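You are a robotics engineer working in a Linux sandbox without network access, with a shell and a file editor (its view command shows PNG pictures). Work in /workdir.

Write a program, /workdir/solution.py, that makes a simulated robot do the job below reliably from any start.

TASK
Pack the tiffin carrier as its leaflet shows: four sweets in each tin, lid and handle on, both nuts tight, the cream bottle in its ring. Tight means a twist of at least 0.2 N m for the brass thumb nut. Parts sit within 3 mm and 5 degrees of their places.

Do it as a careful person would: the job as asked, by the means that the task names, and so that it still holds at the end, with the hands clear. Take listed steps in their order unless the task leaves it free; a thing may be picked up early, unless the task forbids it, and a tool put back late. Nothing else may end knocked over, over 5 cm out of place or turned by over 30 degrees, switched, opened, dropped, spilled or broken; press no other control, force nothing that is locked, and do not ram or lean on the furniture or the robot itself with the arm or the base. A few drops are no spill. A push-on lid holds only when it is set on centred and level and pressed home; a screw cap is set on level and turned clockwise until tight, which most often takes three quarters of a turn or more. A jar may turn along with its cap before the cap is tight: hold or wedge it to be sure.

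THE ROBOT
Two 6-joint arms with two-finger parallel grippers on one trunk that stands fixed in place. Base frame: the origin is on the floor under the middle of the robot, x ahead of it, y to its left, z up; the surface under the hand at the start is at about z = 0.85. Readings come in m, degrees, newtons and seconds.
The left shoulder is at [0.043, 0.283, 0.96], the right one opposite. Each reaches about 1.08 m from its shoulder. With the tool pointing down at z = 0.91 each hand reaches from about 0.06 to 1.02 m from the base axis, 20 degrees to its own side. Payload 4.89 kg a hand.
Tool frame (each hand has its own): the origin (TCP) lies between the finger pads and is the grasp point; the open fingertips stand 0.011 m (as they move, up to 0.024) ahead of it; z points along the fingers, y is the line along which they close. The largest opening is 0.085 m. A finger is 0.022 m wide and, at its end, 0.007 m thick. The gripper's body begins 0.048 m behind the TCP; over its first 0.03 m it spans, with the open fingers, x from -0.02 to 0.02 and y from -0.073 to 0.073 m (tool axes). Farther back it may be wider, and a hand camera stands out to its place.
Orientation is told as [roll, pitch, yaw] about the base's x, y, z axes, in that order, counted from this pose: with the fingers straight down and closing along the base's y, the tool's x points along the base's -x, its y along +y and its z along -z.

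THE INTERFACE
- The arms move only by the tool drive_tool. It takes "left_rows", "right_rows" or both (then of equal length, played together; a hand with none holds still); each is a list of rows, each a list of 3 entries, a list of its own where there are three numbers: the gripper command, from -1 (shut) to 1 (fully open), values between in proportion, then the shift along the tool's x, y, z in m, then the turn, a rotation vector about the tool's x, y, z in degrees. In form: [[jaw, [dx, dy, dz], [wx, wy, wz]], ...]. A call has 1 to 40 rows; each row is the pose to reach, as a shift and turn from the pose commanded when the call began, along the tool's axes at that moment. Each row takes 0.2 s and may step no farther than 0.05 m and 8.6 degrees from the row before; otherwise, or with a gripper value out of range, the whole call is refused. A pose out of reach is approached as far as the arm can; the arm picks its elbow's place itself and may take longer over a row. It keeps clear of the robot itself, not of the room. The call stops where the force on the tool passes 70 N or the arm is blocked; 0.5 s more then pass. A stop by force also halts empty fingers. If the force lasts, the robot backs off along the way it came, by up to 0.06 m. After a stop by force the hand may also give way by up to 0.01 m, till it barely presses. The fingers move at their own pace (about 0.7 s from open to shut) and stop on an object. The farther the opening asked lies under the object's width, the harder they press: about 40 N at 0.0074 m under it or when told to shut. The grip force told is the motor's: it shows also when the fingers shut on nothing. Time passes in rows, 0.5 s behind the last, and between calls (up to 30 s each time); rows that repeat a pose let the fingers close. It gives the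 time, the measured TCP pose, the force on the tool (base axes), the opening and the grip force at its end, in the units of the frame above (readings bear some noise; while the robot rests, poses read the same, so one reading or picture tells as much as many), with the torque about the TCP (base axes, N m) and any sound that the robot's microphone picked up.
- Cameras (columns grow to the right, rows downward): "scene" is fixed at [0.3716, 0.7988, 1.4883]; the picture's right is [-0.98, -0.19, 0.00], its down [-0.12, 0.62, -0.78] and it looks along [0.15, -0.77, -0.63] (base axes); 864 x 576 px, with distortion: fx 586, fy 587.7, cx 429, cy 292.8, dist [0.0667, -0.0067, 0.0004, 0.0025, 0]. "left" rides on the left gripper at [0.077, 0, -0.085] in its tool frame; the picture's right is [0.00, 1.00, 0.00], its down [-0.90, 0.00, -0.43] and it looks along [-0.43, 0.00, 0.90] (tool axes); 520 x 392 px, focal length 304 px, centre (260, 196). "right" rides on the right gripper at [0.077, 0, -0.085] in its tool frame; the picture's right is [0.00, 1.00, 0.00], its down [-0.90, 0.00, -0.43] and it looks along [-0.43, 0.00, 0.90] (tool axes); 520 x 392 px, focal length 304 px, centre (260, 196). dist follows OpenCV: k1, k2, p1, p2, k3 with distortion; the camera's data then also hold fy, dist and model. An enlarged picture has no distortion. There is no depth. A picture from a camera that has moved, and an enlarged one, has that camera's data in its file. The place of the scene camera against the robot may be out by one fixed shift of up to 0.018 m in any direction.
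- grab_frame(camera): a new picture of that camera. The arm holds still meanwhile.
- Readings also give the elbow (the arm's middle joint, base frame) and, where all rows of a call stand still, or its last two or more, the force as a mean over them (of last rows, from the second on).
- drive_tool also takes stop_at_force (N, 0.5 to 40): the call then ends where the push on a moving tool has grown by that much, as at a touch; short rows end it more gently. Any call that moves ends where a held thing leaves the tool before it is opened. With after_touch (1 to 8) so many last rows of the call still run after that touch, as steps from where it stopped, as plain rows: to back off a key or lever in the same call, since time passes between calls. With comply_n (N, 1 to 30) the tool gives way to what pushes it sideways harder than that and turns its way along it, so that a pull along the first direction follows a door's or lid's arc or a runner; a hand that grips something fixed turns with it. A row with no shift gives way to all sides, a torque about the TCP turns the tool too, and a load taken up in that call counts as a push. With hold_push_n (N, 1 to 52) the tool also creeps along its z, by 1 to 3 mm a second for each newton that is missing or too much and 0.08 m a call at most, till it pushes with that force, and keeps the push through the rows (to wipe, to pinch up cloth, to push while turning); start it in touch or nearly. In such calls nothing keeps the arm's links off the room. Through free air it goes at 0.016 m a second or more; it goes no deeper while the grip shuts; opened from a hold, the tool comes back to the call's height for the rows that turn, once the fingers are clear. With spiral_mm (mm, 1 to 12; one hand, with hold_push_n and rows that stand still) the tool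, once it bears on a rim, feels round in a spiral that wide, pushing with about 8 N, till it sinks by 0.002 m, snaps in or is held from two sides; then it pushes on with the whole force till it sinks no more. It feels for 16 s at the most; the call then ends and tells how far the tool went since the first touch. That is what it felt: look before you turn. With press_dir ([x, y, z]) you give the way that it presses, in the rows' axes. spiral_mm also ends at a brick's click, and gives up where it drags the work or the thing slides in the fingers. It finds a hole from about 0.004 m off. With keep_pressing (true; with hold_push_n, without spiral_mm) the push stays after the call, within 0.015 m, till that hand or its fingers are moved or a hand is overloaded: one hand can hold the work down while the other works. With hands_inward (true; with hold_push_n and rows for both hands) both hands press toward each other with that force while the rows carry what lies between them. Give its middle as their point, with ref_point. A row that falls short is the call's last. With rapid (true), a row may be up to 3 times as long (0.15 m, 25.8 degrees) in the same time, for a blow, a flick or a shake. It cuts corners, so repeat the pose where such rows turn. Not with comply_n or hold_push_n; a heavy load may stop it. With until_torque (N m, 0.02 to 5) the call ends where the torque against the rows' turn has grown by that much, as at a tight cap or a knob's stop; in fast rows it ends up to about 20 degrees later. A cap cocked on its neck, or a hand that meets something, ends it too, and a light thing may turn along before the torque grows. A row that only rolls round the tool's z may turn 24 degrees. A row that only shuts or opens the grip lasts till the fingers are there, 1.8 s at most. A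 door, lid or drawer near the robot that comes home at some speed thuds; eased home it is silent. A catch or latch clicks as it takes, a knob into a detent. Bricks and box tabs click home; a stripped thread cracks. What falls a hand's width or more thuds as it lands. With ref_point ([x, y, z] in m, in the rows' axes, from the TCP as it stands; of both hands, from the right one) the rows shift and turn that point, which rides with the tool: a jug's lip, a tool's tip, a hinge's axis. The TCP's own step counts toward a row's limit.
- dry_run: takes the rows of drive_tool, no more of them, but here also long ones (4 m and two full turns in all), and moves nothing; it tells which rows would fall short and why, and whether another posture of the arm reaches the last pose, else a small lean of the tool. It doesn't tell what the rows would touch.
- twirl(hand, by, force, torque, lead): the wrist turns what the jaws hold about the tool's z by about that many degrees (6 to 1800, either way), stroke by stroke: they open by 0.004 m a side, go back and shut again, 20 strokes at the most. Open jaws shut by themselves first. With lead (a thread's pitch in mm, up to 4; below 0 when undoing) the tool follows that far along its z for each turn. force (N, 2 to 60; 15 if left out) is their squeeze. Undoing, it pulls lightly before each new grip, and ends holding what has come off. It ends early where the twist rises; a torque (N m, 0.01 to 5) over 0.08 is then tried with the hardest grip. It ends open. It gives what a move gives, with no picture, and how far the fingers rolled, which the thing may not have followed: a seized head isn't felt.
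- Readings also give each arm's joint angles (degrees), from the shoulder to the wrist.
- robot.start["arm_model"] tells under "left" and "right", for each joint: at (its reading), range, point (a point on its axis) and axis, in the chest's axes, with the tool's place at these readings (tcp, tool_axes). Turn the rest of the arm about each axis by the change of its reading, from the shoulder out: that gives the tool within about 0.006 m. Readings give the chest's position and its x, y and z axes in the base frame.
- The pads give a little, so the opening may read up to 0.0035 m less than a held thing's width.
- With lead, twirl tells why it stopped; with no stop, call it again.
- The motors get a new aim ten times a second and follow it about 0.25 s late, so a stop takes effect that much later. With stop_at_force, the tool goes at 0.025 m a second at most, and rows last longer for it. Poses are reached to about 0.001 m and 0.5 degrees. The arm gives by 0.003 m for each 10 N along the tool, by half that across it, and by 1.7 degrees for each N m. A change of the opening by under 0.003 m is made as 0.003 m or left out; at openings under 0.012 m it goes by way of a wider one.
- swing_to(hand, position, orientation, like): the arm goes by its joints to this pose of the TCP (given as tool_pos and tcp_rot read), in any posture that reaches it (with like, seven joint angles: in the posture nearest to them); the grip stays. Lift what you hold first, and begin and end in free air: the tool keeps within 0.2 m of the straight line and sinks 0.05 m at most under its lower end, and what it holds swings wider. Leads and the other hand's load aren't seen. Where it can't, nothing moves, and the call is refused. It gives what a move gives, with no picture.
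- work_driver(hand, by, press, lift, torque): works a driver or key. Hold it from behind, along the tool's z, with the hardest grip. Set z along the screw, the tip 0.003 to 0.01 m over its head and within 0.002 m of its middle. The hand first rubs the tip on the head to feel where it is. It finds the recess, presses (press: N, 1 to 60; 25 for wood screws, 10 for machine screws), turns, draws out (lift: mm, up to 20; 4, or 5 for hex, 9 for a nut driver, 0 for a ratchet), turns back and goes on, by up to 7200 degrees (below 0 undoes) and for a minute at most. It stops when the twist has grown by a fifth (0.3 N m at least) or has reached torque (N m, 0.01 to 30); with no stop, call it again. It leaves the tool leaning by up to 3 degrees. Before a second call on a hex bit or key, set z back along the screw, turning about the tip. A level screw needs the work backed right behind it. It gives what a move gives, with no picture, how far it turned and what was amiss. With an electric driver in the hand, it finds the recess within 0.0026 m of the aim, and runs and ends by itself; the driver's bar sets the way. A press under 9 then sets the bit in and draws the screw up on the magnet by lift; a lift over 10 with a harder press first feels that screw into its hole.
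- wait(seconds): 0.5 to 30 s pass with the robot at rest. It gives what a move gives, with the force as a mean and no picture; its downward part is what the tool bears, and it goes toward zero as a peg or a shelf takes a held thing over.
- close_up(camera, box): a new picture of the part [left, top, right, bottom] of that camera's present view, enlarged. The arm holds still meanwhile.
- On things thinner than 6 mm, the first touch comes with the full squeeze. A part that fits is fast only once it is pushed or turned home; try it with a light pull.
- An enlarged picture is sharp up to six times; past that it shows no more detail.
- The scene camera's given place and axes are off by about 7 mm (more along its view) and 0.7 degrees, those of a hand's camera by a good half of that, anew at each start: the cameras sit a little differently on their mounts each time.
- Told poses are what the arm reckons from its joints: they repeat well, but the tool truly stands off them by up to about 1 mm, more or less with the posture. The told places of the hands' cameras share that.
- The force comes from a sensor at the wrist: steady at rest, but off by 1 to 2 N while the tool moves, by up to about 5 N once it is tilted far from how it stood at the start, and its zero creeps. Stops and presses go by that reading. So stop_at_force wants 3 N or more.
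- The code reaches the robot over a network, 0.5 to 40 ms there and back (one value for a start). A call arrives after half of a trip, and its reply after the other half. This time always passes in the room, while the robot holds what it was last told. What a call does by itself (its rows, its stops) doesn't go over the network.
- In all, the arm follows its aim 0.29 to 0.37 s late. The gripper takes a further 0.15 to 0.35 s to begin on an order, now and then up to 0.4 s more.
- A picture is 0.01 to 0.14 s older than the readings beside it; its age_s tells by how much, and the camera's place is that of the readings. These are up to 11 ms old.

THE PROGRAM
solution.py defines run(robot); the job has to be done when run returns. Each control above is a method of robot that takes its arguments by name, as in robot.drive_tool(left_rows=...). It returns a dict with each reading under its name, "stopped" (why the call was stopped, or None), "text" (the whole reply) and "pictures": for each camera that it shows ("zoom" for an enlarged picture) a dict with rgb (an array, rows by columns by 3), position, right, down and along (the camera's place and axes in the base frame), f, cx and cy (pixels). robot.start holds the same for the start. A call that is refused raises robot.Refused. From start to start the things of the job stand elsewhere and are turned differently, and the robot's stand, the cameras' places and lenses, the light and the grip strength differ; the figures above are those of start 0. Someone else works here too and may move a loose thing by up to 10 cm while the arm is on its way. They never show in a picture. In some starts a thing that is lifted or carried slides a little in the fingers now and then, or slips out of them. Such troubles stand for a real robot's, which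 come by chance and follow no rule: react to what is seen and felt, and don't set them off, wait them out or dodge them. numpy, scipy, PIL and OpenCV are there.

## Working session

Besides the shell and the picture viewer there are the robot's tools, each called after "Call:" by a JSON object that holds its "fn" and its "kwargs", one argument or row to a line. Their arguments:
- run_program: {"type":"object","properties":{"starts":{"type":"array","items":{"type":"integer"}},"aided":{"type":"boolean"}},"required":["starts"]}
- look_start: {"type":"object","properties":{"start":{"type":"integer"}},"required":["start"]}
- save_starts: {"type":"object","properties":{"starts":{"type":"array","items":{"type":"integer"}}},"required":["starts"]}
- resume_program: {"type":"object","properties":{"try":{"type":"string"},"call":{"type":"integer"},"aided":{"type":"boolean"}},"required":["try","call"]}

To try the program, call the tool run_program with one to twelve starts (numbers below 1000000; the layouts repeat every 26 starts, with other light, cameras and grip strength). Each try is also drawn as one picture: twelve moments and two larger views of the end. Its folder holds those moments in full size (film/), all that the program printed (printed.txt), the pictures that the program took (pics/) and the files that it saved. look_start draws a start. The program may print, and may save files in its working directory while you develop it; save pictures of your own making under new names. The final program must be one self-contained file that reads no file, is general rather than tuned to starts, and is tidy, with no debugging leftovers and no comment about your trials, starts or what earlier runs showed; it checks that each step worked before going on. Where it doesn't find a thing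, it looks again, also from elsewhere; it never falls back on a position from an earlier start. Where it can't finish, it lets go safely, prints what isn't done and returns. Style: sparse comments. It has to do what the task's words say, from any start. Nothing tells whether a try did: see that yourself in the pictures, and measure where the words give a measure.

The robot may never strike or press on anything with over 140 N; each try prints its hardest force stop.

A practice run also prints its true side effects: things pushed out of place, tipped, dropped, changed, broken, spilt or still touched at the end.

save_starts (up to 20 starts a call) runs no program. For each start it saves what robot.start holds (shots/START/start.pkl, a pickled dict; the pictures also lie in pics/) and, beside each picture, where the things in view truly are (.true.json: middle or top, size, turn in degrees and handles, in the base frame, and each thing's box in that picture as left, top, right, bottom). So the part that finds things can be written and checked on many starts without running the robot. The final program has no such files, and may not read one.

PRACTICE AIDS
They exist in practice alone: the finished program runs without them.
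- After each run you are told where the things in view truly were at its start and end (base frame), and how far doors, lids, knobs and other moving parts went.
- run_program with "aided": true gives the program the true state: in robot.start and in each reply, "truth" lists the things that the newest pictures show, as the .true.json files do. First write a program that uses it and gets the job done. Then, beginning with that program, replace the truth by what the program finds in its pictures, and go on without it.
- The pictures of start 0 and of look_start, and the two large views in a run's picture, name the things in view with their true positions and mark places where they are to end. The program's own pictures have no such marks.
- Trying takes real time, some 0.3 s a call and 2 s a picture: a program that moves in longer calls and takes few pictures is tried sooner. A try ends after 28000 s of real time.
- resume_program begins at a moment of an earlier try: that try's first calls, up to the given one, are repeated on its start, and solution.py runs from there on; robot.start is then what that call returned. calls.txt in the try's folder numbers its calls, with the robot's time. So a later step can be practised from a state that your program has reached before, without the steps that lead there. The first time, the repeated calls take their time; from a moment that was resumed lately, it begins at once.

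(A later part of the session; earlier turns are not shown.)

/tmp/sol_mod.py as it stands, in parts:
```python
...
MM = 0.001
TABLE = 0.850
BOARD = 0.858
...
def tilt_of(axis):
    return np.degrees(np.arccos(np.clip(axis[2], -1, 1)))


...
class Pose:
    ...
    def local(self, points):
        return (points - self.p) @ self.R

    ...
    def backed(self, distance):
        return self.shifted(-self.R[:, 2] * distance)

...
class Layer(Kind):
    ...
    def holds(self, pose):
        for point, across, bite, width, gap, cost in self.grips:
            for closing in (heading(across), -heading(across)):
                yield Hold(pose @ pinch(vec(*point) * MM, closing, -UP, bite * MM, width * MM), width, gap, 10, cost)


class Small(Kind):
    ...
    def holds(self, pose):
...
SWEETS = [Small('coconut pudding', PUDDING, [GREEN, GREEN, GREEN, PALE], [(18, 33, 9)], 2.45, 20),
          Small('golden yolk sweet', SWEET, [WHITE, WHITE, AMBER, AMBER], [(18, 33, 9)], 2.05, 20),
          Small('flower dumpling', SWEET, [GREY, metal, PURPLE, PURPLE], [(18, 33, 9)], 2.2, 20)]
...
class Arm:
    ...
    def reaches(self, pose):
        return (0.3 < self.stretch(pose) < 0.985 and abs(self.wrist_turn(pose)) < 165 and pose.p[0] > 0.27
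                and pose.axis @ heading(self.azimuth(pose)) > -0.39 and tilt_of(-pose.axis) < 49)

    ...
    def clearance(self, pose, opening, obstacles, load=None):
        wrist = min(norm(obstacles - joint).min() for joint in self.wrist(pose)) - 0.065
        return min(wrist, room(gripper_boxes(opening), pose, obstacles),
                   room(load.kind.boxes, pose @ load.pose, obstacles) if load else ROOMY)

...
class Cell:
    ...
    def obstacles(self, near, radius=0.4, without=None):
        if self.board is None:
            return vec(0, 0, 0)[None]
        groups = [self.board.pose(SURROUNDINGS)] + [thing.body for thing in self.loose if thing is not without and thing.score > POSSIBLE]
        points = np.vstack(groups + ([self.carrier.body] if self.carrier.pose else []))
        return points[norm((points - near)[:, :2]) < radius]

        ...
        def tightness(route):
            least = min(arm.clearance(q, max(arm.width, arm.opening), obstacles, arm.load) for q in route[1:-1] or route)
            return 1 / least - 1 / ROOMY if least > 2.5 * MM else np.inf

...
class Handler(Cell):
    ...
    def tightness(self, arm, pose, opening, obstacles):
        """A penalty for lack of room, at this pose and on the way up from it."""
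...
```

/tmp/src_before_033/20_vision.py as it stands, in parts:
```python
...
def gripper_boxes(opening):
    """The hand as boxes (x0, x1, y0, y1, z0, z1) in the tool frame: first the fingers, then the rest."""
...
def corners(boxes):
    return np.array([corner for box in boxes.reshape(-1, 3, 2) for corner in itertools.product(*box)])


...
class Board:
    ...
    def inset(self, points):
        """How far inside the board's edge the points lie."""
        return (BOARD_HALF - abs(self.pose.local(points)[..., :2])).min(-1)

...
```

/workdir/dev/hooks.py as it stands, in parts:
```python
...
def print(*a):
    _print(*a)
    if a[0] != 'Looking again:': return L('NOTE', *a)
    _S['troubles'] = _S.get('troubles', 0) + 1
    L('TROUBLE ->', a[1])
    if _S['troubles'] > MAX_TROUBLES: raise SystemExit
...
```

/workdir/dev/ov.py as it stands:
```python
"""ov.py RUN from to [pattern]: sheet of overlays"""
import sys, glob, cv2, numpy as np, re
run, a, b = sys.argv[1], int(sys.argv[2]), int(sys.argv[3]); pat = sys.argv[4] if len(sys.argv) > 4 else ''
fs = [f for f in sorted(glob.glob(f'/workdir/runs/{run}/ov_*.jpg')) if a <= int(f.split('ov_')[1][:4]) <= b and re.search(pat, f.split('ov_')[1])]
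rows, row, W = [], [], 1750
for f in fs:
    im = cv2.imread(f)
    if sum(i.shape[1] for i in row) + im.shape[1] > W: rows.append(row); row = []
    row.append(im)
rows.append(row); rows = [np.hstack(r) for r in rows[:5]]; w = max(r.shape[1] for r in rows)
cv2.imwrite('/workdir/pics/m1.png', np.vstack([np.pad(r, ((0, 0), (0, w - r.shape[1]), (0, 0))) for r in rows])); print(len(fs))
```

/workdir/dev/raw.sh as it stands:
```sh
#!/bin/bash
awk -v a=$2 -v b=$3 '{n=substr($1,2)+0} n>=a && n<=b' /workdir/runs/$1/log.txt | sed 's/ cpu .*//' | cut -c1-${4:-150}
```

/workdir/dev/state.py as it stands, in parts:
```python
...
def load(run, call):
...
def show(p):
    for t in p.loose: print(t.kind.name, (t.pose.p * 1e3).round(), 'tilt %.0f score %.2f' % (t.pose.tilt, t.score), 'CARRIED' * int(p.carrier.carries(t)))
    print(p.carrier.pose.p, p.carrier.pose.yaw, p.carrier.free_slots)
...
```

```bash
cd /workdir; Q=1 python3 dev/lg.py 036_start186 770 1500 | cut -c1-220 | head -40; dev/raw.sh 036_start186 671 840 170 | grep -v "load_seen" | head -70; python3 dev/ov.py 036_start186 534 790 'inspect|check_sw'
```

```text
 c1.6/3 c0.5/1 c0.4/2
775/857s flower: iflo.40 igol.11 igol.14 igol.16 igol.15 ithu.05 ithu.06
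   838 TROUBLE -> the next part was not found where it can be taken
   928 survey coc | gol 21/86 | flo 44/82 | thu 61 38/85 | cre 77 | lid 100 | han 100
928/956s flower: iflo.41 igol.19 igol.10 igol.11 igol.07 igol.16 d*8 igol.15
   988 TROUBLE -> the next part was not found where it can be taken
   1078 survey coc | gol 25/82 21/91 20/92 | flo 25/83 | thu 59 32/85 | cre 74 | lid 100 | han 100
     c1.6/3 c0.6/1 c0.3/2
1082/1092s flower: iflo.42 igol.10 igol.15 igol.17 icre.09 igol.15
   1130 TROUBLE -> the next part was not found where it can be taken
   1222 survey coc 21 | gol | flo 34/83 | thu 58 33/85 | cre 74 | lid 100 | han 100
1222/1166s flower: iflo.44 icre.13 icoc.05 igol.15 igol.17 igol.17 ithu.07
   1279 TROUBLE -> the next part was not found where it can be taken
   1369 survey gol 21/88 20/82 | flo 43/84 | thu 62 39/84 | cre 76 | lid 100 | han 100
1369/1283s flower: iflo.43 igol.19 igol.11 igol.11 igol.08 igol.15 igol.07
   1416 TROUBLE -> the next part was not found where it can be taken
[671 690]  fit find (616.2 -69.0 951.8 t0.2 y90.0) moved [0. 0. 0.] 0.0 share 0.91
[671 690]  fit find (419.9 251.7 858.3 t0.1 y56.2) moved [-0.1 -0.  -0.1] 0.0 share 0.83
[671 690]  fit find (496.0 -246.9 857.5 t0.4 y171.3) moved [ 0.  0. -0.] 0.0 share 0.67
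[671 690]  identify find_small cream bottle (430.2 -9.5 895.5 t0.2 y0.0) score 0.73 
[671 690]  identify find_small flower dumpling (761.9 -362.6 863.0 t0.1 y-0.0) score 0.53 
[671 690]  identify find_small flower dumpling (618.2 -206.3 870.9 t0.1 y-0.0) score 0.31 
[671 690]  identify find_small thumb nut (507.3 72.8 867.5 t0.1 y0.0) score 0.58 
[671 690]  identify find_small flower dumpling (732.1 -207.4 865.6 t24.1 y4.9) score 0.58 
[671 690]  identify find_small thumb nut (373.7 33.6 863.3 t84.7 y-60.2) score 0.34 
[671 690]  identify find_small golden yolk sweet (751.7 -578.6 865.9 t78.9 y1.6) score 0.21 
[671 690]  identify find_small flower dumpling (732.9 -68.7 874.1 t87.7 y-70.2) score 0.19 
[671 690]  identify find_small golden yolk sweet (697.3 -576.1 865.7 t84.6 y7.5) score 0.15 
[671 690]  identify find_small flower dumpling (757.4 -290.0 864.8 t83.3 y22.7) score 0.34 
[671 690]  identify find_small cream bottle (430.2 -9.5 895.5 t0.2 y0.0) score 0.74 
[671 690]  identify find_small coconut pudding (337.8 437.7 860.0 t0.0 y-0.0) score 0.16 
[671 690]  identify find_small cream bottle (782.0 -207.9 867.6 t87.7 y1.3) score 0.20 
[671 690]  identify find_small coconut pudding (336.5 407.0 860.0 t0.0 y0.0) score 0.16 
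[671 690]  identify find_small coconut pudding (338.1 -23.8 860.2 t0.0 y-0.0) score 0.16 
[671 690]  identify find_small cream bottle (784.7 69.9 867.2 t86.1 y0.4) score 0.21 
[671 690] survey coc  | gol 21/79 | flo 58/24 53 34/83 31 | thu 58 34/85 | cre 74 21/86 | lid 100 | han 100
[671 690] === STEP flower dumpling
[679 724]  identify inspect flower dumpling (762.0 -362.0 862.8 t0.0 y-0.0) score 0.40 
[679 724] seek right flower dumpling (762.0 -362.0 862.8 t0.0 y-0.0) hold [ 762. -362.  882.] yaw -0 lean [0. 0. 0.]
[681 729]  guess close_in flower dumpling (763.4 -361.6 862.7 t0.0 y-0.0) moved [ 1.4  0.4 -0.1] score 0.53 
[683 732] touch right False left [ 0.2 -0.7 -0.4] F [-0.8 -0.3  0.9] T [ 0.07 -0.07  0.  ]
[684 734] grip right asked 30.8 width 31.2 squeeze 0.6
[687 736] regard_load flower dumpling (0.2 -0.1 18.4 t180.0 y-179.9) w 31.2 sq 0.9
[689 739] regard_load flower dumpling (0.3 -0.1 18.9 t180.0 y-179.9) w 31.2 sq 1.0
[690 739]  fit measure (615.6 -69.3 952.9 t0.2 y89.9) moved [-0.6 -0.3  0.1] 0.2 share 0.97
[690 739]  fit measure (614.8 -69.3 858.0 t0.0 y89.8) moved [-0.1  0.1  0. ] 0.1 share 0.94
[692 741] regard_load flower dumpling (0.3 0.1 19.0 t180.0 y-179.9) w 31.2 sq 0.3
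[693 741]  fit measure (615.6 -69.1 953.0 t0.1 y89.9) moved [-0.   0.2  0.1] 0.1 share 0.95
[693 741]  fit measure (614.8 -69.1 858.0 t0.0 y89.9) moved [0. 0. 0.] 0.0 share 0.00
[695 744] touch right False left [ 0.2 -0.1 -0.6] F [-0.7 -0.1  0.6] T [ 0.06 -0.06  0.  ]
[696 746] grip right asked 38.0 width 37.9 squeeze 0.1
[701 753]  fit measure (615.8 -69.5 952.9 t0.2 y89.9) moved [ 0.2 -0.4 -0.1] 0.1 share 0.91
[701 753]  fit measure (615.1 -69.4 858.0 t0.0 y89.9) moved [ 0.1  0.1 -0. ] 0.1 share 0.99
[701 753]  guess check_sweets flower dumpling (638.8 -45.0 974.1 t1.6 y89.9) moved [-1.6 -0.1 -0.7] score 0.56 
[701 753] === STEP flower dumpling
[707 760]  identify inspect flower dumpling (618.6 -206.4 870.7 t0.1 y-0.0) score 0.57 
[707 760] seek right flower dumpling (618.6 -206.4 870.7 t0.1 y-0.0) hold [ 619. -206.  890.] yaw 30 lean [0. 0. 0.]
[709 766]  guess close_in flower dumpling (619.1 -206.1 870.6 t0.1 y-0.0) moved [ 0.5  0.3 -0. ] score 0.67 
[710 768] touch right False left [-0.1 -0.4  0.4] F [-0.6 -0.4  0.9] T [ 0.08 -0.05  0.  ]
[711 770] grip right asked 30.8 width 30.7 squeeze 0.0
[714 772] regard_load flower dumpling (-0.3 -0.1 19.0 t179.7 y-150.1) w 30.7 sq 0.0
[716 776] regard_load flower dumpling (-0.3 0.0 18.7 t179.7 y-150.1) w 30.7 sq 0.7
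[717 776]  fit measure (616.0 -69.6 952.9 t0.2 y89.9) moved [ 0.3 -0.1 -0. ] 0.0 share 0.98
[717 776]  fit measure (615.4 -69.5 858.0 t0.0 y90.0) moved [ 0. -0.  0.] 0.2 share 0.97
[719 778] regard_load flower dumpling (-0.3 0.0 18.3 t179.7 y-150.1) w 30.7 sq 0.3
[720 778]  fit measure (616.3 -69.7 952.9 t0.2 y89.9) moved [ 0.3 -0.1 -0. ] 0.0 share 0.96
[720 778]  fit measure (615.7 -69.6 858.0 t0.0 y90.0) moved [0. 0. 0.] 0.0 share 0.00
[722 781] touch right False left [-0.3  0.2 -0.9] F [-0.6 -0.4  0.5] T [ 0.09 -0.06 -0.01]
[723 783] grip right asked 38.0 width 37.6 squeeze 0.0
[728 789]  fit measure (615.7 -69.3 953.0 t0.3 y89.9) moved [-0.6  0.3  0.1] 0.1 share 0.92
[728 789]  fit measure (615.1 -69.1 858.0 t0.0 y89.9) moved [ 0.   0.1 -0. ] 0.2 share 0.97
[728 789]  guess check_sweets flower dumpling (638.7 -45.0 974.0 t2.3 y90.0) moved [-1.7 -0.2 -0.8] score 0.59 
[728 789]  guess check_sweets flower dumpling (640.5 -94.1 974.4 t1.2 y89.9) moved [ 0.1 -0.2 -0.5] score 0.53 
[728 789] === STEP flower dumpling
[735 798]  identify inspect flower dumpling (731.1 -207.1 867.0 t25.9 y-6.9) score 0.58 
[735 798] seek right flower dumpling (731.1 -207.1 867.0 t25.9 y-6.9) hold [ 737. -207.  885.] yaw 2 lean [-0. 15.  0.]
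[737 805]  guess close_in flower dumpling (731.5 -206.9 867.0 t26.0 y-6.9) moved [ 0.4  0.2 -0. ] score 0.66 
[738 808] touch right False left [ 0.4 -0.3 -0.1] F [0.1 0.3 1.2] T [0.   0.01 0.  ]
[739 810] grip right asked 30.8 width 31.6 squeeze 0.4
[742 811] regard_load flower dumpling (1.3 -0.1 18.4 t169.1 y-171.9) w 31.6 sq 0.6
[744 816] regard_load flower dumpling (1.3 -0.1 19.2 t169.1 y-171.9) w 31.6 sq 0.4
[745 818] touch right False left [ 0.2 -0.  -0.4] F [-1.2 -1.2  0.8] T [ 0.19 -0.12  0.01]
[746 820] grip right asked 38.0 width 38.4 squeeze 0.1
[747 822] set_aside (470.2 -140.1 869.6 t0.1 y15.2)
[747 822] === STEP flower dumpling
[753 828]  identify inspect flower dumpling (471.4 -140.0 870.7 t0.1 y0.0) score 0.55 
20
```

View /workdir/pics/m1.png

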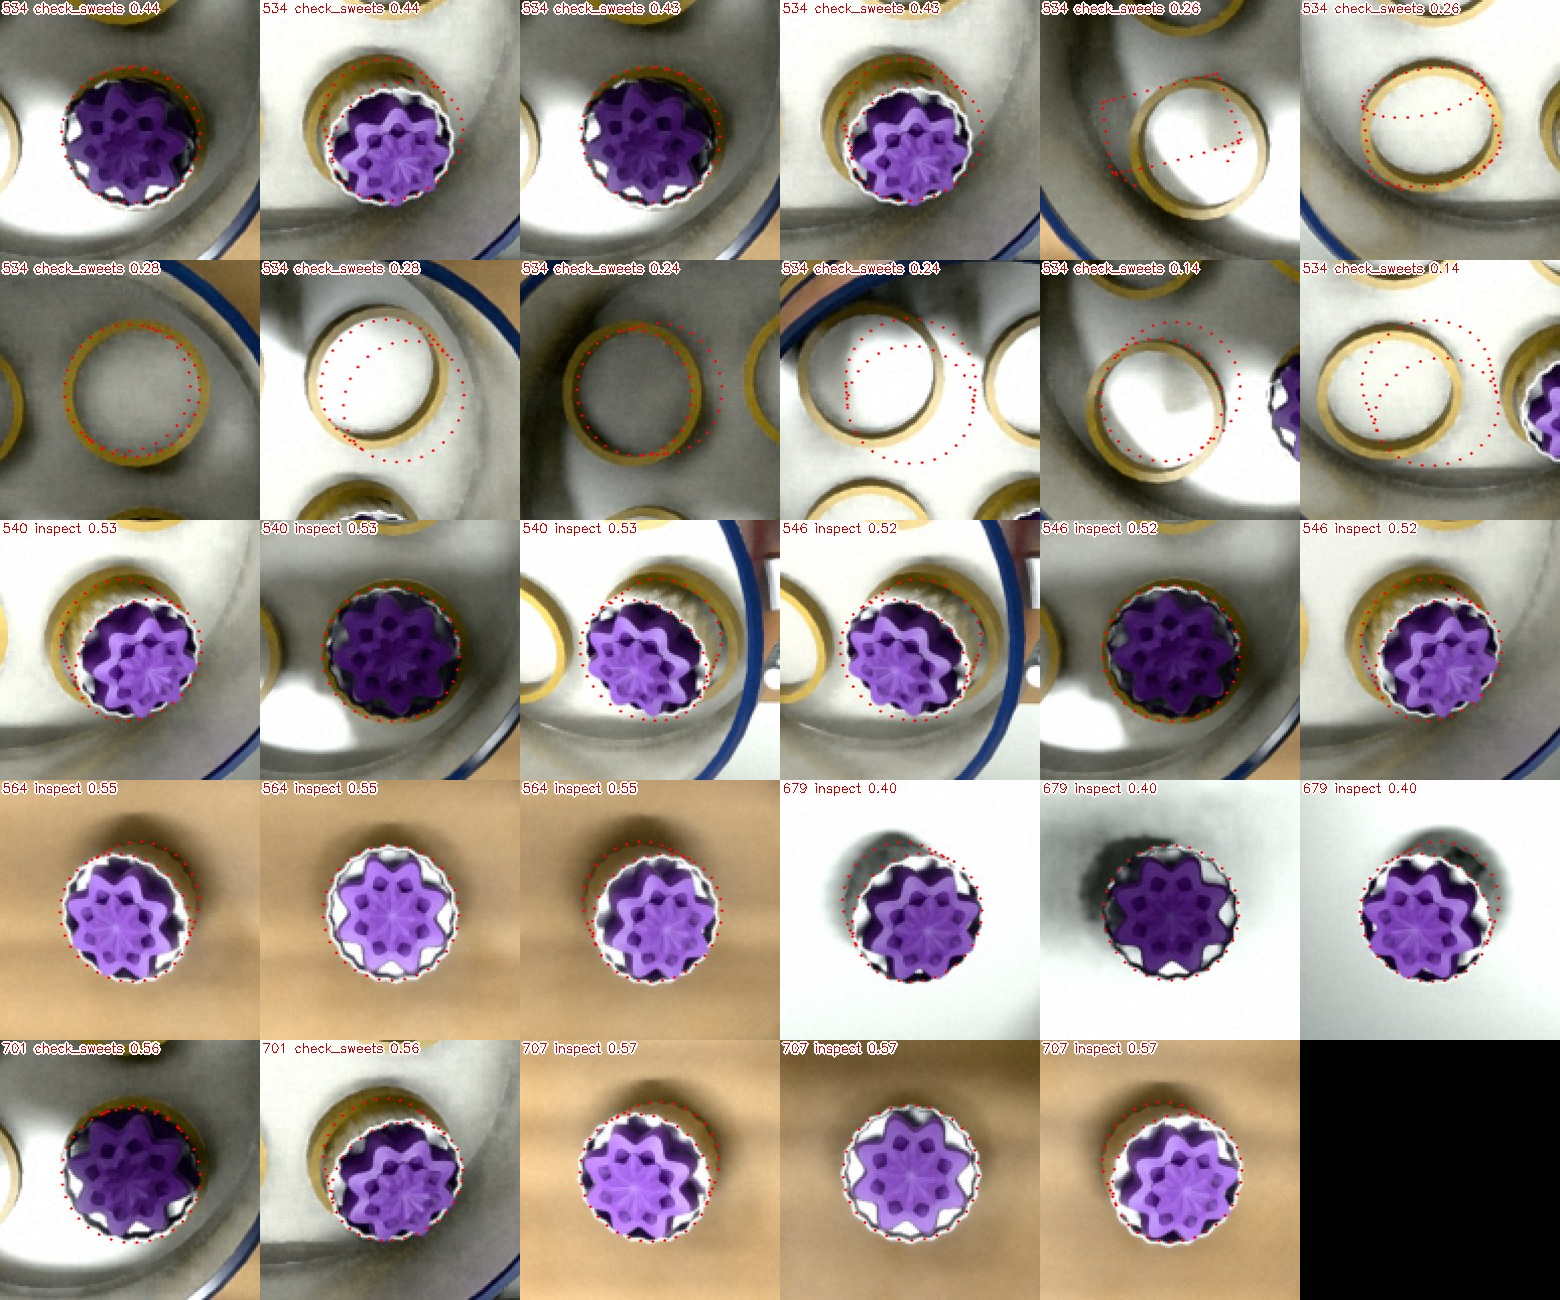

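```bash
cd /workdir; cat dev/state.py dev/why.py; dev/raw.sh 036_start186 775 800 200 | head; ls runs/036_start186/state_* | tr '\n' ' ' | sed 's/runs.036_start186.//g'; python3 dev/ov.py 036_start186 776 790 'inspect'
```

```text
"""load(run, call): the Packer as it was at that step"""
from lib import *
import base64, zlib
KINDS = {k.name: k for k in SMALL + TINS + [COVER, YOKE, BASE]}
class Fake:
    Refused = KeyError
    def dry_run(s, **k): return {'text': ''}
def load(run, call):
    def rich(o):
        t = o[0]
        if t == 'K': return KINDS[o[1]]
        if t == 'R': return Fake()
        if t == 'C': return collections.Counter()
        if t == 'O':
            x = object.__new__(getattr(S, o[1])); x.__dict__.update(rich(o[2])); return x
        if t == 'D': return {k: rich(v) for k, v in o[1]}
        if t == 'L': return [rich(v) for v in o[1]]
        if t == 'A': return np.array(o[1])
        return o[1]
    p = rich(pickle.loads(zlib.decompress(base64.b64decode(open(f'/workdir/runs/{run}/state_{call:04d}.txt').read()))))
    p.arms[0].other, p.arms[1].other = p.arms[::-1]
    return p
def show(p):
    for t in p.loose: print(t.kind.name, (t.pose.p * 1e3).round(), 'tilt %.0f score %.2f' % (t.pose.tilt, t.score), 'CARRIED' * int(p.carrier.carries(t)))
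    print(p.carrier.pose.p, p.carrier.pose.yaw, p.carrier.free_slots)
if __name__ == '__main__': show(load(sys.argv[1], int(sys.argv[2])))
from plan import *
def draw(p, mark=None):
    im = np.full((330, 560, 3), 255, np.uint8)
    def px(P): return np.column_stack([280 - P[:, 1] * 500, 330 - (P[:, 0] - .2) * 450]).astype(int)
    for u in px(p.board.pose(SURROUNDINGS[SURROUNDINGS[:, 2] < .03])): cv2.circle(im, tuple(map(int, u)), 0, (150, 100, 50))
    for t in p.loose + [None]:
        col = (0, 0, 0) if t is None else (255, 0, 0) if t is mark else dict(coc=(0, 160, 0), gol=(230, 170, 0), flo=(150, 0, 200), thu=(120, 100, 0)).get(t.kind.name[:3], (0, 100, 255))
        for u in px(p.carrier.body if t is None else t.body): cv2.circle(im, tuple(map(int, u)), 0, col)
    return im
if __name__ == '__main__':
  D = pickle.load(open('layouts.pkl', 'rb')); ims = []
  for layout in [int(a) for a in sys.argv[1:]]:
    p = build(layout, D[layout])
    try:
        for _ in range(40):
            if p.next_step() is None: break
            p.advance()
    except Trouble as e:
        kind = p.next_step()[0]; t = [t for t in p.loose if t.kind is kind][0]
        print(layout, e, t.pose.p * 1e3, 'tilt %.0f dir %.0f' % (t.pose.tilt, bearing(t.pose.axis)), 'inset %.0f' % (p.board.inset(t.pose.p) * 1e3))
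        obs = p.obstacles(t.middle, without=t)
        for arm in p.arms:
            hs = list(kind.holds(t.pose)); ok = [h for h in hs if arm.reaches(h.pose.backed(.05))]
            print('  ', arm.side, len(hs), 'reach', len(ok), 'stretch %.3f' % min(arm.stretch(h.pose.backed(.05)) for h in hs), 'free', sum(p.tightness(arm, h.pose, h.open, obs) < np.inf for h in hs), 'both', sum(p.tightness(arm, h.pose, h.open, obs) < np.inf for h in ok))
        print('   near', sorted((round(float(norm(o.middle - t.middle)) * 1e3), o.kind.name[:3]) for o in p.loose if o is not t)[:3], 'carrier', p.carrier.pose.p[:2] * 1e3)
        ims.append(label(draw(p, t), str(layout)))
  if ims: sheet(ims, 3)
[775 857]  fit measure (615.6 -69.4 952.9 t0.4 y89.9) moved [-0.6  0.5 -0.1] 0.1 share 0.89
[775 857]  fit measure (615.0 -69.3 858.0 t0.0 y89.8) moved [-0.   0.1 -0. ] 0.0 share 0.94
[775 857]  guess check_sweets flower dumpling (638.7 -45.1 973.8 t2.7 y90.0) moved [-1.6 -0.2 -0.9] score 0.57 
[775 857]  guess check_sweets flower dumpling (640.5 -94.3 974.0 t0.8 y89.9) moved [ 0.3 -0.4 -0.7] score 0.53 
[775 857]  guess check_sweets flower dumpling (591.7 -44.9 973.0 t1.8 y89.9) moved [ 0.4 -0.  -2.1] score 0.48 
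[775 857] === STEP flower dumpling
[782 863]  identify inspect flower dumpling (758.1 -288.9 864.7 t85.6 y24.3) score 0.40 
[791 882]  identify inspect golden yolk sweet (730.1 -78.2 866.1 t83.3 y0.0) score 0.11 
[798 890]  identify inspect golden yolk sweet (761.5 -566.5 865.8 t86.2 y0.0) score 0.14 
state_0129.txt state_0164.txt state_0193.txt state_0221.txt state_0249.txt state_0294.txt state_0331.txt state_0360.txt state_0389.txt state_0416.txt state_0435.txt state_0466.txt state_0505.txt state_0534.txt state_0558.txt state_0671.txt state_0701.txt state_0728.txt state_0747.txt state_0775.txt state_0928.txt state_1082.txt state_1222.txt state_1369.txt state_1511.txt state_1652.txt 1
```

View /workdir/pics/m1.png

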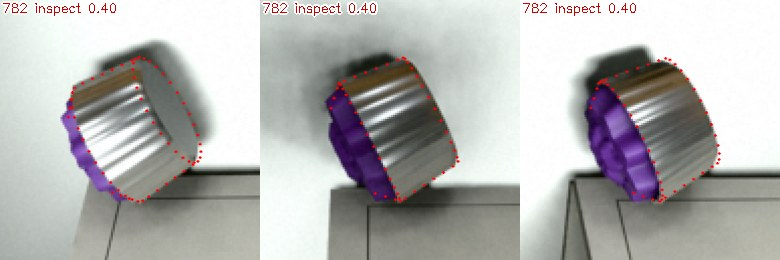

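```bash
cd /workdir; cat src/40_cell*
```

```text
# ---------------------------------------------------------------- the work place

POSSIBLE, LIKELY = 0.25, 0.3


def surroundings():
    """Keep-out points in the board's frame: its edge, the leaning leaflet and the clutter at both ends."""
    wall = block((0, 0), (-600, 600), (0, 280), step=10)
    wall[:, 0] = 218 * MM + (wall[:, 2] + 8 * MM) * np.tan(np.radians(30))
    edge = [block((x, x), (-400, 400), (0, 0)) for x in (165, -165)] + [block((-165, 165), (y, y), (0, 0)) for y in (400, -400)]
    ends = [block((0, 250), (515, 515), (0, 130), step=10), block((90, 240), (-530, -422), (18, 18), step=10),
            block((245, 245), (-540, -290), (0, 55), step=10)]
    return np.unique(np.vstack([wall] + edge + ends), axis=0)


def cheapest(options, penalty, allowed=lambda option: True):
    """The allowed (cost, option) that is cheapest once its penalty is added."""
    best = np.inf, None
    for cost, option in sorted(options, key=lambda entry: entry[0]):
        if cost >= best[0]:
            break
        total = cost + penalty(option)
        if total < best[0] and allowed(option):
            best = total, option
    return best


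class Carrier:
    """The frame with what has been packed so far; those things are posed in the frame's own axes."""

    def __init__(self):
        self.pose = None
        self.layers = [Thing(BASE, Pose([0, 0, 0]))]
        self.sweets, self.nuts, self.tight, self.bottle = {}, {}, False, None

    @property
    def top(self):
        return self.layers[-1]

    @property
    def top_pose(self):
        return self.pose @ self.top.pose

    @property
    def height(self):
        return BOARD + max(ROD_TOP, self.top.body[:, 2].max())

    @property
    def free_slots(self):
        return [slot for slot in SLOTS if slot not in self.sweets] if self.top.kind in TINS else []

    @property
    def filling(self):
        return SWEETS[TINS.index(self.top.kind)]

    @property
    def body(self):
        fitted = [thing.body for thing in self.layers + list(self.nuts.values()) + [self.bottle] if thing]
        return self.pose(np.vstack(fitted + [self.top.pose(thing.body) for thing in self.sweets.values()]))

    @property
    def bare_rods(self):
        return [side for side in (1, -1) if side not in self.nuts]

    def outline(self):
        if self.top.kind in TINS:
            return tin_outline(self.free_slots)
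        return HANDLE_ON_LID if self.top.kind is YOKE else self.top.kind.shape

    def carries(self, thing):
        return norm(self.pose.local(thing.middle)[:2]) < 70 * MM

    def follow(self, top):
        """Places the frame under its top layer, which was seen at this pose."""
        frame = top @ self.top.pose.inverse()
        self.pose = Pose([*(top.p - frame.R @ (self.top.pose.p * LEVEL))[:2], BOARD], spin(frame.yaw))

    def measure(self, views, slack=(3, 3, 1, 0.3, 0.3, 2), least=0.4):
        """Fits the top layer, from all round if the carrier seems to have shifted, and then the rods."""
        views = [view.without(self.pose(nut.body) for nut in self.nuts.values()) for view in views]
        top, share = fit(self.outline(), self.top_pose, views, slack, (5, 2.5, 1.2))
        if share < 0.7:
            starts = [top] + [self.top_pose.shifted(7 * MM * heading(yaw)) for yaw in range(0, 360, 60)]
            fits = [fit(self.outline(), start, views, (4, 4, *slack[2:5], 4), (5, 5, 2.5, 1.2)) for start in starts]
            top, share = max([(top, share)] + [entry for entry in fits if entry[1] > share + 0.12], key=lambda entry: entry[1])
        if share < least:
            raise Trouble('the carrier is not where it was')
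        self.follow(top)
        if self.bare_rods:
            rods = rods_outline(np.clip(self.top.body[:, 2].max() / MM + 2, 120, 166), self.bare_rods)
            self.pose, _ = fit(rods, self.pose, views, (0.8, 0.8, 0.3, 0.01, 0.01, 0.5), (2.5, 1.2))
        if self.top.kind is not BASE:
            self.top.pose = self.pose.inverse() @ top


class Cell:
    """Knows where things are, and moves the arms among them."""

    def __init__(self, robot):
        self.arms = [Arm(robot, 'left'), Arm(robot, 'right')]
        self.arms[0].other, self.arms[1].other = self.arms[::-1]
        self.carrier, self.loose, self.board, self.surveys = Carrier(), [], None, 0

    def obstacles(self, near, radius=0.4, without=None):
        if self.board is None:
            return vec(0, 0, 0)[None]
        groups = [self.board.pose(SURROUNDINGS)] + [thing.body for thing in self.loose if thing is not without and thing.score > POSSIBLE]
        points = np.vstack(groups + ([self.carrier.body] if self.carrier.pose else []))
        return points[norm((points - near)[:, :2]) < radius]

    def route(self, arm, goal, pull):
        """Up, across and down, drawn in towards the arm's base by pull; lower where the arm would not reach."""
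        ends = arm.aim, goal
        height = self.carrier.height + 14 * MM + max(map(arm.droop, ends))
        inward = [q.shifted(pull * unit((arm.base - q.p) * LEVEL)) for q in ends if pull]
        high = [q.at_height(max(q.p[2], height)) for q in (arm.aim, *inward, goal)]
        return [arm.lowered_to_reach(q, min(q.p[2] for q in ends)) for q in high[:1] + arm.path(high[1:], 0.04, high[0])]

    def park(self, arm):
        if not arm.parked and not arm.steadying:
            self.travel(arm, arm.home)

    def go(self, arm, goal, opening=None):
        self.park(arm.other)
        if opening is not None:
            arm.opening = opening
        self.travel(arm, goal)

    def travel(self, arm, goal):
        obstacles = self.obstacles((arm.aim.p + goal.p) / 2, norm(goal.p - arm.aim.p) / 2 + 0.5)

        def tightness(route):
            least = min(arm.clearance(q, max(arm.width, arm.opening), obstacles, arm.load) for q in route[1:-1] or route)
            return 1 / least - 1 / ROOMY if least > 2.5 * MM else np.inf

        _, route = cheapest([(200 * pull, self.route(arm, goal, pull)) for pull in (0, 0.06, 0.12, 0.2)], tightness)
        if route is None:
            raise Trouble('there is no free way')
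        up = route[:1] * 2 if route[0].p[2] > arm.aim.p[2] + MM else []
        over = route[-1:] * 2 if route[-1].p[2] > goal.p[2] + MM else []
        arm.move(*up, *route[1:-1], *over, goal)

    def view_from(self, arm, target, eye, **options):
        """Takes the camera to eye, or as near as it gets. Returns whether it came there."""
        pose = arm.vantage(target, eye, self.carrier.height + 40 * MM, **options)
        self.park(arm.other)
        if pose is None or not arm.manages(pose):
            return False
        try:
            self.go(arm, pose, None if arm.load else 85 * MM)
        except Trouble:
            return False
        return True

    def circle_round(self, arm, target, radius, count=3, without=None):
        """Enlarged views of the target from several sides where nothing stands in the way."""
        obstacles, views = self.obstacles(target, 0.25, without) - target, []
        height = max(self.carrier.height + 0.12 - target[2], 0.2)
        eyes = [vec(-back, side, height) for back, side in ((0.1, 0.1), (0.03, 0), (0.1, -0.1), (0.02, 0.13), (0.02, -0.13), (0.16, 0))]

        def hidden(eye):
            along = obstacles @ unit(eye)
            return np.sum((along > 20 * MM) & (norm(np.cross(obstacles, unit(eye))) < 15 * MM)) > 40

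        chosen = sorted(eyes, key=hidden)[:count]
        for eye in sorted(chosen, key=lambda eye: eye[1] * np.sign(target[1] - arm.aim.p[1])):
            if self.view_from(arm, target, target + eye):
                views.append(arm.look_at(target, radius))
        if not views:
            raise Trouble('a view is out of reach')
        return views

    def prepare(self):
        """Finds the board, and corrects each hand camera's mounting by looking at a tin from all round."""
        views = []
        for arm in self.arms:
            arm.move(arm.vantage(vec(0.54, 0.24 * arm.sign, BOARD), vec(0.42, 0.24 * arm.sign, 1.40), 1.2))
            views.append(arm.look())
        scene = Map(views)
        self.board = Board(scene)
        score, yaws = scene.match(TIN, range(0, 180, 10))
        cells = peaks(score * (self.board.inset(GRID) > -0.1), 0.1, 0.2)[:3]
        tins = [Pose(GRID[cell] + BOARD * UP, spin(yaws[cell])) for cell in cells]
        for arm in self.arms:
            tins.sort(key=lambda tin: norm(tin.p - self.board.pose(vec(0, 0.2 * arm.sign, 0))))
            arm.calibrated = arm.calibrated or any(self.calibrate(arm, tin) for tin in tins)
            if not arm.calibrated:
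                raise Trouble('no tin was seen')

    def calibrate(self, arm, tin):
        target, views = tin.p + 0.03 * UP, []
        for yaw, back, height, aside in ((0, 0.08, 0.40, (-0.4 * arm.sign, -0.25)), (-75, 0.06, 0.31, (0, 0)),
                                         (-60, 0.13, 0.27, (-0.3, -0.2)), (0, 0.05, 0.28, (0, 0)), (0, 0.24, 0.25, (0, 0)),
                                         (60, 0.13, 0.27, (0.3, -0.2)), (75, 0.06, 0.31, (0, 0))):
            if self.view_from(arm, target, target - back * heading(yaw) + height * UP, yaw=yaw, aside=aside):
                views.append(arm.look_at(target, 0.085))
        arm.fix[:] = 0
        tin, _ = fit(Outline(TIN_RIM), tin, views, (10, 10, 3, 2, 2, 0.01), (12, 6, 3), fix=arm.fix)
        return fit(TIN, tin, views, (3, 3, 3, 2, 2, 10), (4, 2, 1, 0.6), fix=arm.fix)[1] > 0.7

    def survey(self):
        """Looks over the whole board, each time from somewhere else, and lists what lies about."""
        views, tiles = [], []
        dx, dy = ((0, 0), (-0.03, 0.06), (0.02, -0.05))[self.surveys % 3]
        self.surveys += 1
        for arm in sorted(self.arms, key=lambda arm: arm.parked):
            for back, ahead, side in ((-0.16, -0.07, 0.08), (0.05, 0.11, 0.08), (0.05, 0.11, 0.36), (-0.16, -0.07, 0.36)):
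                y = (side + dy) * arm.sign
                if self.view_from(arm, self.board.pose(vec(ahead, y, 0)), self.board.pose(vec(back + dx, y, 0.38))):
                    views.append(arm.look())
                    tiles += [arm.look((x, y, x + 200, y + 151)) for x in (0, 160, 320) for y in (0, 120, 240)]
        scene = Map(views)
        known = [thing.pose.p for thing in self.loose if thing.kind.small and thing.score > LIKELY]
        self.board, self.loose = Board(scene), []
        free = (self.board.inset(GRID) > -0.12) & (abs(self.board.pose.local(GRID)[..., 0]) < 0.235)
        self.find_large(scene, tiles, free)
        self.find_small(scene, tiles, free, known)

    def find_large(self, scene, tiles, free):
        def find(shape, yaws, area, base=BOARD):
            score, yaw = scene.match(shape, yaws, base)
            cell = np.unravel_index((score * area).argmax(), area.shape)
            if score[cell] < 0.3:
                return None
            pose = Pose(GRID[cell] + base * UP, spin(yaw[cell]))
            views = [view for view in tiles if view.sees(pose(shape.table[:, :3])).mean() > 0.4]
            pose, share = fit_large(shape, pose, views or scene.views, (4, 4, 3, 3, 3, 5))
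            return pose if share > 0.35 else None

        def claim(body):
            outline = cv2.convexHull(np.round((body[:, :2] - GRID[0, 0, :2]) / CELL).astype(np.int32))
            free[cv2.dilate(cv2.fillConvexPoly(np.zeros(free.shape, np.uint8), outline, 1), np.ones((5, 5))) > 0] = False

        carrier = self.carrier
        if carrier.top.kind is not BASE:
            top = carrier.top_pose
            near = norm((GRID - top.p) * LEVEL) < 0.13
            carrier.follow(find(carrier.outline(), top.yaw + np.arange(-40, 41, 5), near, top.p[2]) or top)
            claim(carrier.pose(FRAME_SOLIDS[0]))
        for kind in (TINS + [COVER, YOKE])[len(carrier.layers) - 1:]:
            if kind is YOKE and carrier.top.kind is BASE:
                frame = find(FRAME, range(45, 136, 5), free)
                if not frame:
                    raise Trouble('the frame was not seen')
                carrier.follow(frame)
                claim(frame(FRAME_SOLIDS[0]))
            pose = find(kind.shape, range(0, 180, 4 if kind is YOKE else 10), free)
            if pose:
                self.loose.append(Thing(tin_kind(pose, scene.views) if kind in TINS else kind, pose))
                for solid in kind.solids:
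                    claim(pose(solid))
        for solid in FRAME_SOLIDS:
            claim(carrier.pose(solid))

    def stances(self, spot):
        for tin in [thing.pose for thing in self.loose if thing.kind in TINS] + [self.carrier.top_pose] * (self.carrier.top.kind in TINS):
            if norm(tin.local(spot)[:2]) < 52 * MM:
                return [(axis, tin.p[2] + (9 if odds == 1 else 12) * MM, odds) for axis, odds in STANCES]
        return list(self.board.stances(spot))

    def find_small(self, scene, tiles, free, known):
        """Examines round outlines, red caps and the places where things were seen before."""
        caps = cv2.GaussianBlur(scene.colour(RED, BOARD + BOTTLE.height), (0, 0), 2)
        cells = peaks(caps * free, 0.045, 0.5)[:2] + peaks(scene.match(ROUND, [0])[0] * free, 0.045, 0.04)[:28]
        spots, found = [GRID[cell] + (BOARD + 12 * MM) * UP for cell in cells], []
        spots += [spot for spot in known if all(norm((spot - other) * LEVEL) > 8 * MM for other in spots)]
        for spot in spots:
            views = [view for view in tiles if view.sees(spot + lattice(2 * MM)[::2] * 7).all()]
            views.sort(key=lambda view: norm(view.camera.p - spot))
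            if views:
                found.append(identify(spot, views[:6], self.stances(spot)))
        for thing in sorted(found, key=lambda thing: -thing.score):
            if thing.score > 0.12 and all(norm(thing.middle - other.middle) > 20 * MM for other in self.loose):
                self.loose.append(thing)


SURROUNDINGS = surroundings()
```

```bash
cd /workdir/dev; export OMP_NUM_THREADS=1 OPENBLAS_NUM_THREADS=1; Q=1 python3 lg.py 036_start186 0 520 | grep -E "survey|TROUB" | cut -c1-200; cat > t50.py <<'E'
from state import *
p=load('036_start186',1082); show(p)
t=[t for t in p.loose if t.kind is SWEETS[2]][0]
print('board local',p.board.pose.local(t.pose.p)*1e3, p.board.pose.p, p.board.pose.yaw, 'axis', t.pose.axis)
obs=p.obstacles(t.middle,without=t)
for arm in p.arms:
    hs=list(t.kind.holds(t.pose)); ok=[h for h in hs if arm.reaches(h.pose.backed(.05))]
    print(arm.side,len(hs),'reach',len(ok),'free',sum(p.tightness(arm,h.pose,h.open,obs)<np.inf for h in hs),'both',sum(p.tightness(arm,h.pose,h.open,obs)<np.inf for h in ok))
    if arm.side=='right':
        r=[]
        for h in ok:
            low=h.pose(corners(gripper_boxes(h.open)))
            fl=(low[:,2]-np.where(p.board.inset(low)>-2*MM,BOARD,TABLE)).min()
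            r.append((arm.clearance(h.pose,h.open,obs)*1e3,fl*1e3,tilt_of(-h.pose.axis)))
        r=np.array(r); print(r[np.argsort(-np.minimum(r[:,0],r[:,1]))[:8]].round(1))
E
python3 t50.py; grep -n "class Board" -A48 ../src/20_vision.py; grep -n "STANCES" -B1 -A6 ../src/*.py | head -60
```

```text
   129 survey coc 59 54 53 50 | gol 49/26 48 48 45 21/89 20/88 | flo 69/25 61 46 45 | thu 60 31/85 | cre 77
lid [420. 252. 858.] tilt 0 score 1.00 
handle [ 495. -247.  858.] tilt 0 score 1.00 
cream bottle [430. -10. 896.] tilt 0 score 0.74 
thumb nut [507.  73. 868.] tilt 0 score 0.59 
thumb nut [374.  34. 863.] tilt 85 score 0.32 
golden yolk sweet [ 718. -483.  866.] tilt 82 score 0.25 
flower dumpling [ 758. -288.  865.] tilt 83 score 0.25 
golden yolk sweet [ 783. -499.  866.] tilt 91 score 0.21 
golden yolk sweet [ 690. -499.  866.] tilt 92 score 0.20 
golden yolk sweet [ 343. -376.  867.] tilt 84 score 0.18 
golden yolk sweet [360. 306. 866.] tilt 85 score 0.18 
golden yolk sweet [ 760. -511.  866.] tilt 84 score 0.18 
coconut pudding [338. 398. 860.] tilt 0 score 0.18 
golden yolk sweet [ 782. -228.  866.] tilt 83 score 0.17 
golden yolk sweet [ 790. -468.  866.] tilt 87 score 0.15 
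golden yolk sweet [ 698. -576.  866.] tilt 82 score 0.15 
coconut pudding [338. 368. 860.] tilt 0 score 0.15 
golden yolk sweet [ 343. -231.  866.] tilt 88 score 0.13 
golden yolk sweet [406. 174. 863.] tilt 0 score 0.13 
[ 0.61 -0.07  0.86] 89.82324544540556 [(-24.5, 24.5)]
board local [ 203.97 -218.92    7.44] [ 0.55 -0.07  0.86] -0.0352898264002579 axis [ 0.52 -0.85  0.12]
left 912 reach 120 free 0 both 0
right 912 reach 800 free 0 both 0
[[ 0.   9.5  5.3]
 [ 0.   7.4  1.8]
 [ 0.   6.9  1.8]
 [ 0.  10.4  1.8]
 [ 0.   9.9  1.8]
 [ 0.  10.4  1.8]
 [ 0.   9.9  1.8]
 [ 0.   6.5  5.3]]
275:class Board:
276-    """The wooden board; its middle and axes are those of pose."""
277-
278-    def __init__(self, scene):
279-        wood = (scene.colour(WOOD, BOARD) > 0.4).astype(np.float32)
280-        size = np.round(2 * BOARD_HALF / CELL).astype(int)
281-        cover = cv2.boxFilter(wood, -1, (size[0], size[1]), borderType=cv2.BORDER_CONSTANT)
282-        if cover.max() < 0.35:
283-            raise Trouble('the board was not seen')
284-        start = Pose(GRID[np.unravel_index(cover.argmax(), cover.shape)] + BOARD * UP)
285-        self.pose, _ = fit(BOARD_EDGE, start, scene.views, (15, 15, 0.01, 0.01, 0.01, 3), (25, 12, 5))
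286-
287-    def inset(self, points):
288-        """How far inside the board's edge the points lie."""
289-        return (BOARD_HALF - abs(self.pose.local(points)[..., :2])).min(-1)
290-
291-    def outward(self, point):
292-        """The way out over the nearest edge."""
293-        local = self.pose.local(point)[:2]
294-        k = np.argmin(BOARD_HALF - abs(local))
295-        return self.pose.R[:, k] * np.sign(local[k])
296-
297-    def stances(self, spot):
298-        """Ways in which a small part may rest near this spot: its axis, the ground's height and how likely that is."""
299-        inset, out = self.inset(spot), self.outward(spot)
300-        for ground, possible in ((BOARD, inset > -15 * MM), (TABLE, inset < 15 * MM)):
301-            for axis, odds in STANCES if possible else ():
302-                leans_on_edge = ground == TABLE and inset > -32 * MM and unit(axis * LEVEL) @ out > 0.8
303-                yield axis, ground, max(odds, 0.95 * leans_on_edge)
../src/20_vision.py-269-
../src/20_vision.py:270:STANCES = [(turn(heading(yaw) * tilt) @ UP, odds)
../src/20_vision.py-271-           for tilt, step, odds in ((0, 360, 1), (24, 30, 0.65), (48, 30, 0.65), (86, 15, 0.9), (180, 360, 0.8))
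../src/20_vision.py-272-           for yaw in range(0, 360, step)]
../src/20_vision.py-273-
../src/20_vision.py-274-
../src/20_vision.py-275-class Board:
../src/20_vision.py-276-    """The wooden board; its middle and axes are those of pose."""
--
../src/20_vision.py-300-        for ground, possible in ((BOARD, inset > -15 * MM), (TABLE, inset < 15 * MM)):
../src/20_vision.py:301:            for axis, odds in STANCES if possible else ():
../src/20_vision.py-302-                leans_on_edge = ground == TABLE and inset > -32 * MM and unit(axis * LEVEL) @ out > 0.8
../src/20_vision.py-303-                yield axis, ground, max(odds, 0.95 * leans_on_edge)
--
../src/40_cell.py-259-            if norm(tin.local(spot)[:2]) < 52 * MM:
../src/40_cell.py:260:                return [(axis, tin.p[2] + (9 if odds == 1 else 12) * MM, odds) for axis, odds in STANCES]
../src/40_cell.py-261-        return list(self.board.stances(spot))
../src/40_cell.py-262-
../src/40_cell.py-263-    def find_small(self, scene, tiles, free, known):
../src/40_cell.py-264-        """Examines round outlines, red caps and the places where things were seen before."""
../src/40_cell.py-265-        caps = cv2.GaussianBlur(scene.colour(RED, BOARD + BOTTLE.height), (0, 0), 2)
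../src/40_cell.py-266-        cells = peaks(caps * free, 0.045, 0.5)[:2] + peaks(scene.match(ROUND, [0])[0] * free, 0.045, 0.04)[:28]
```

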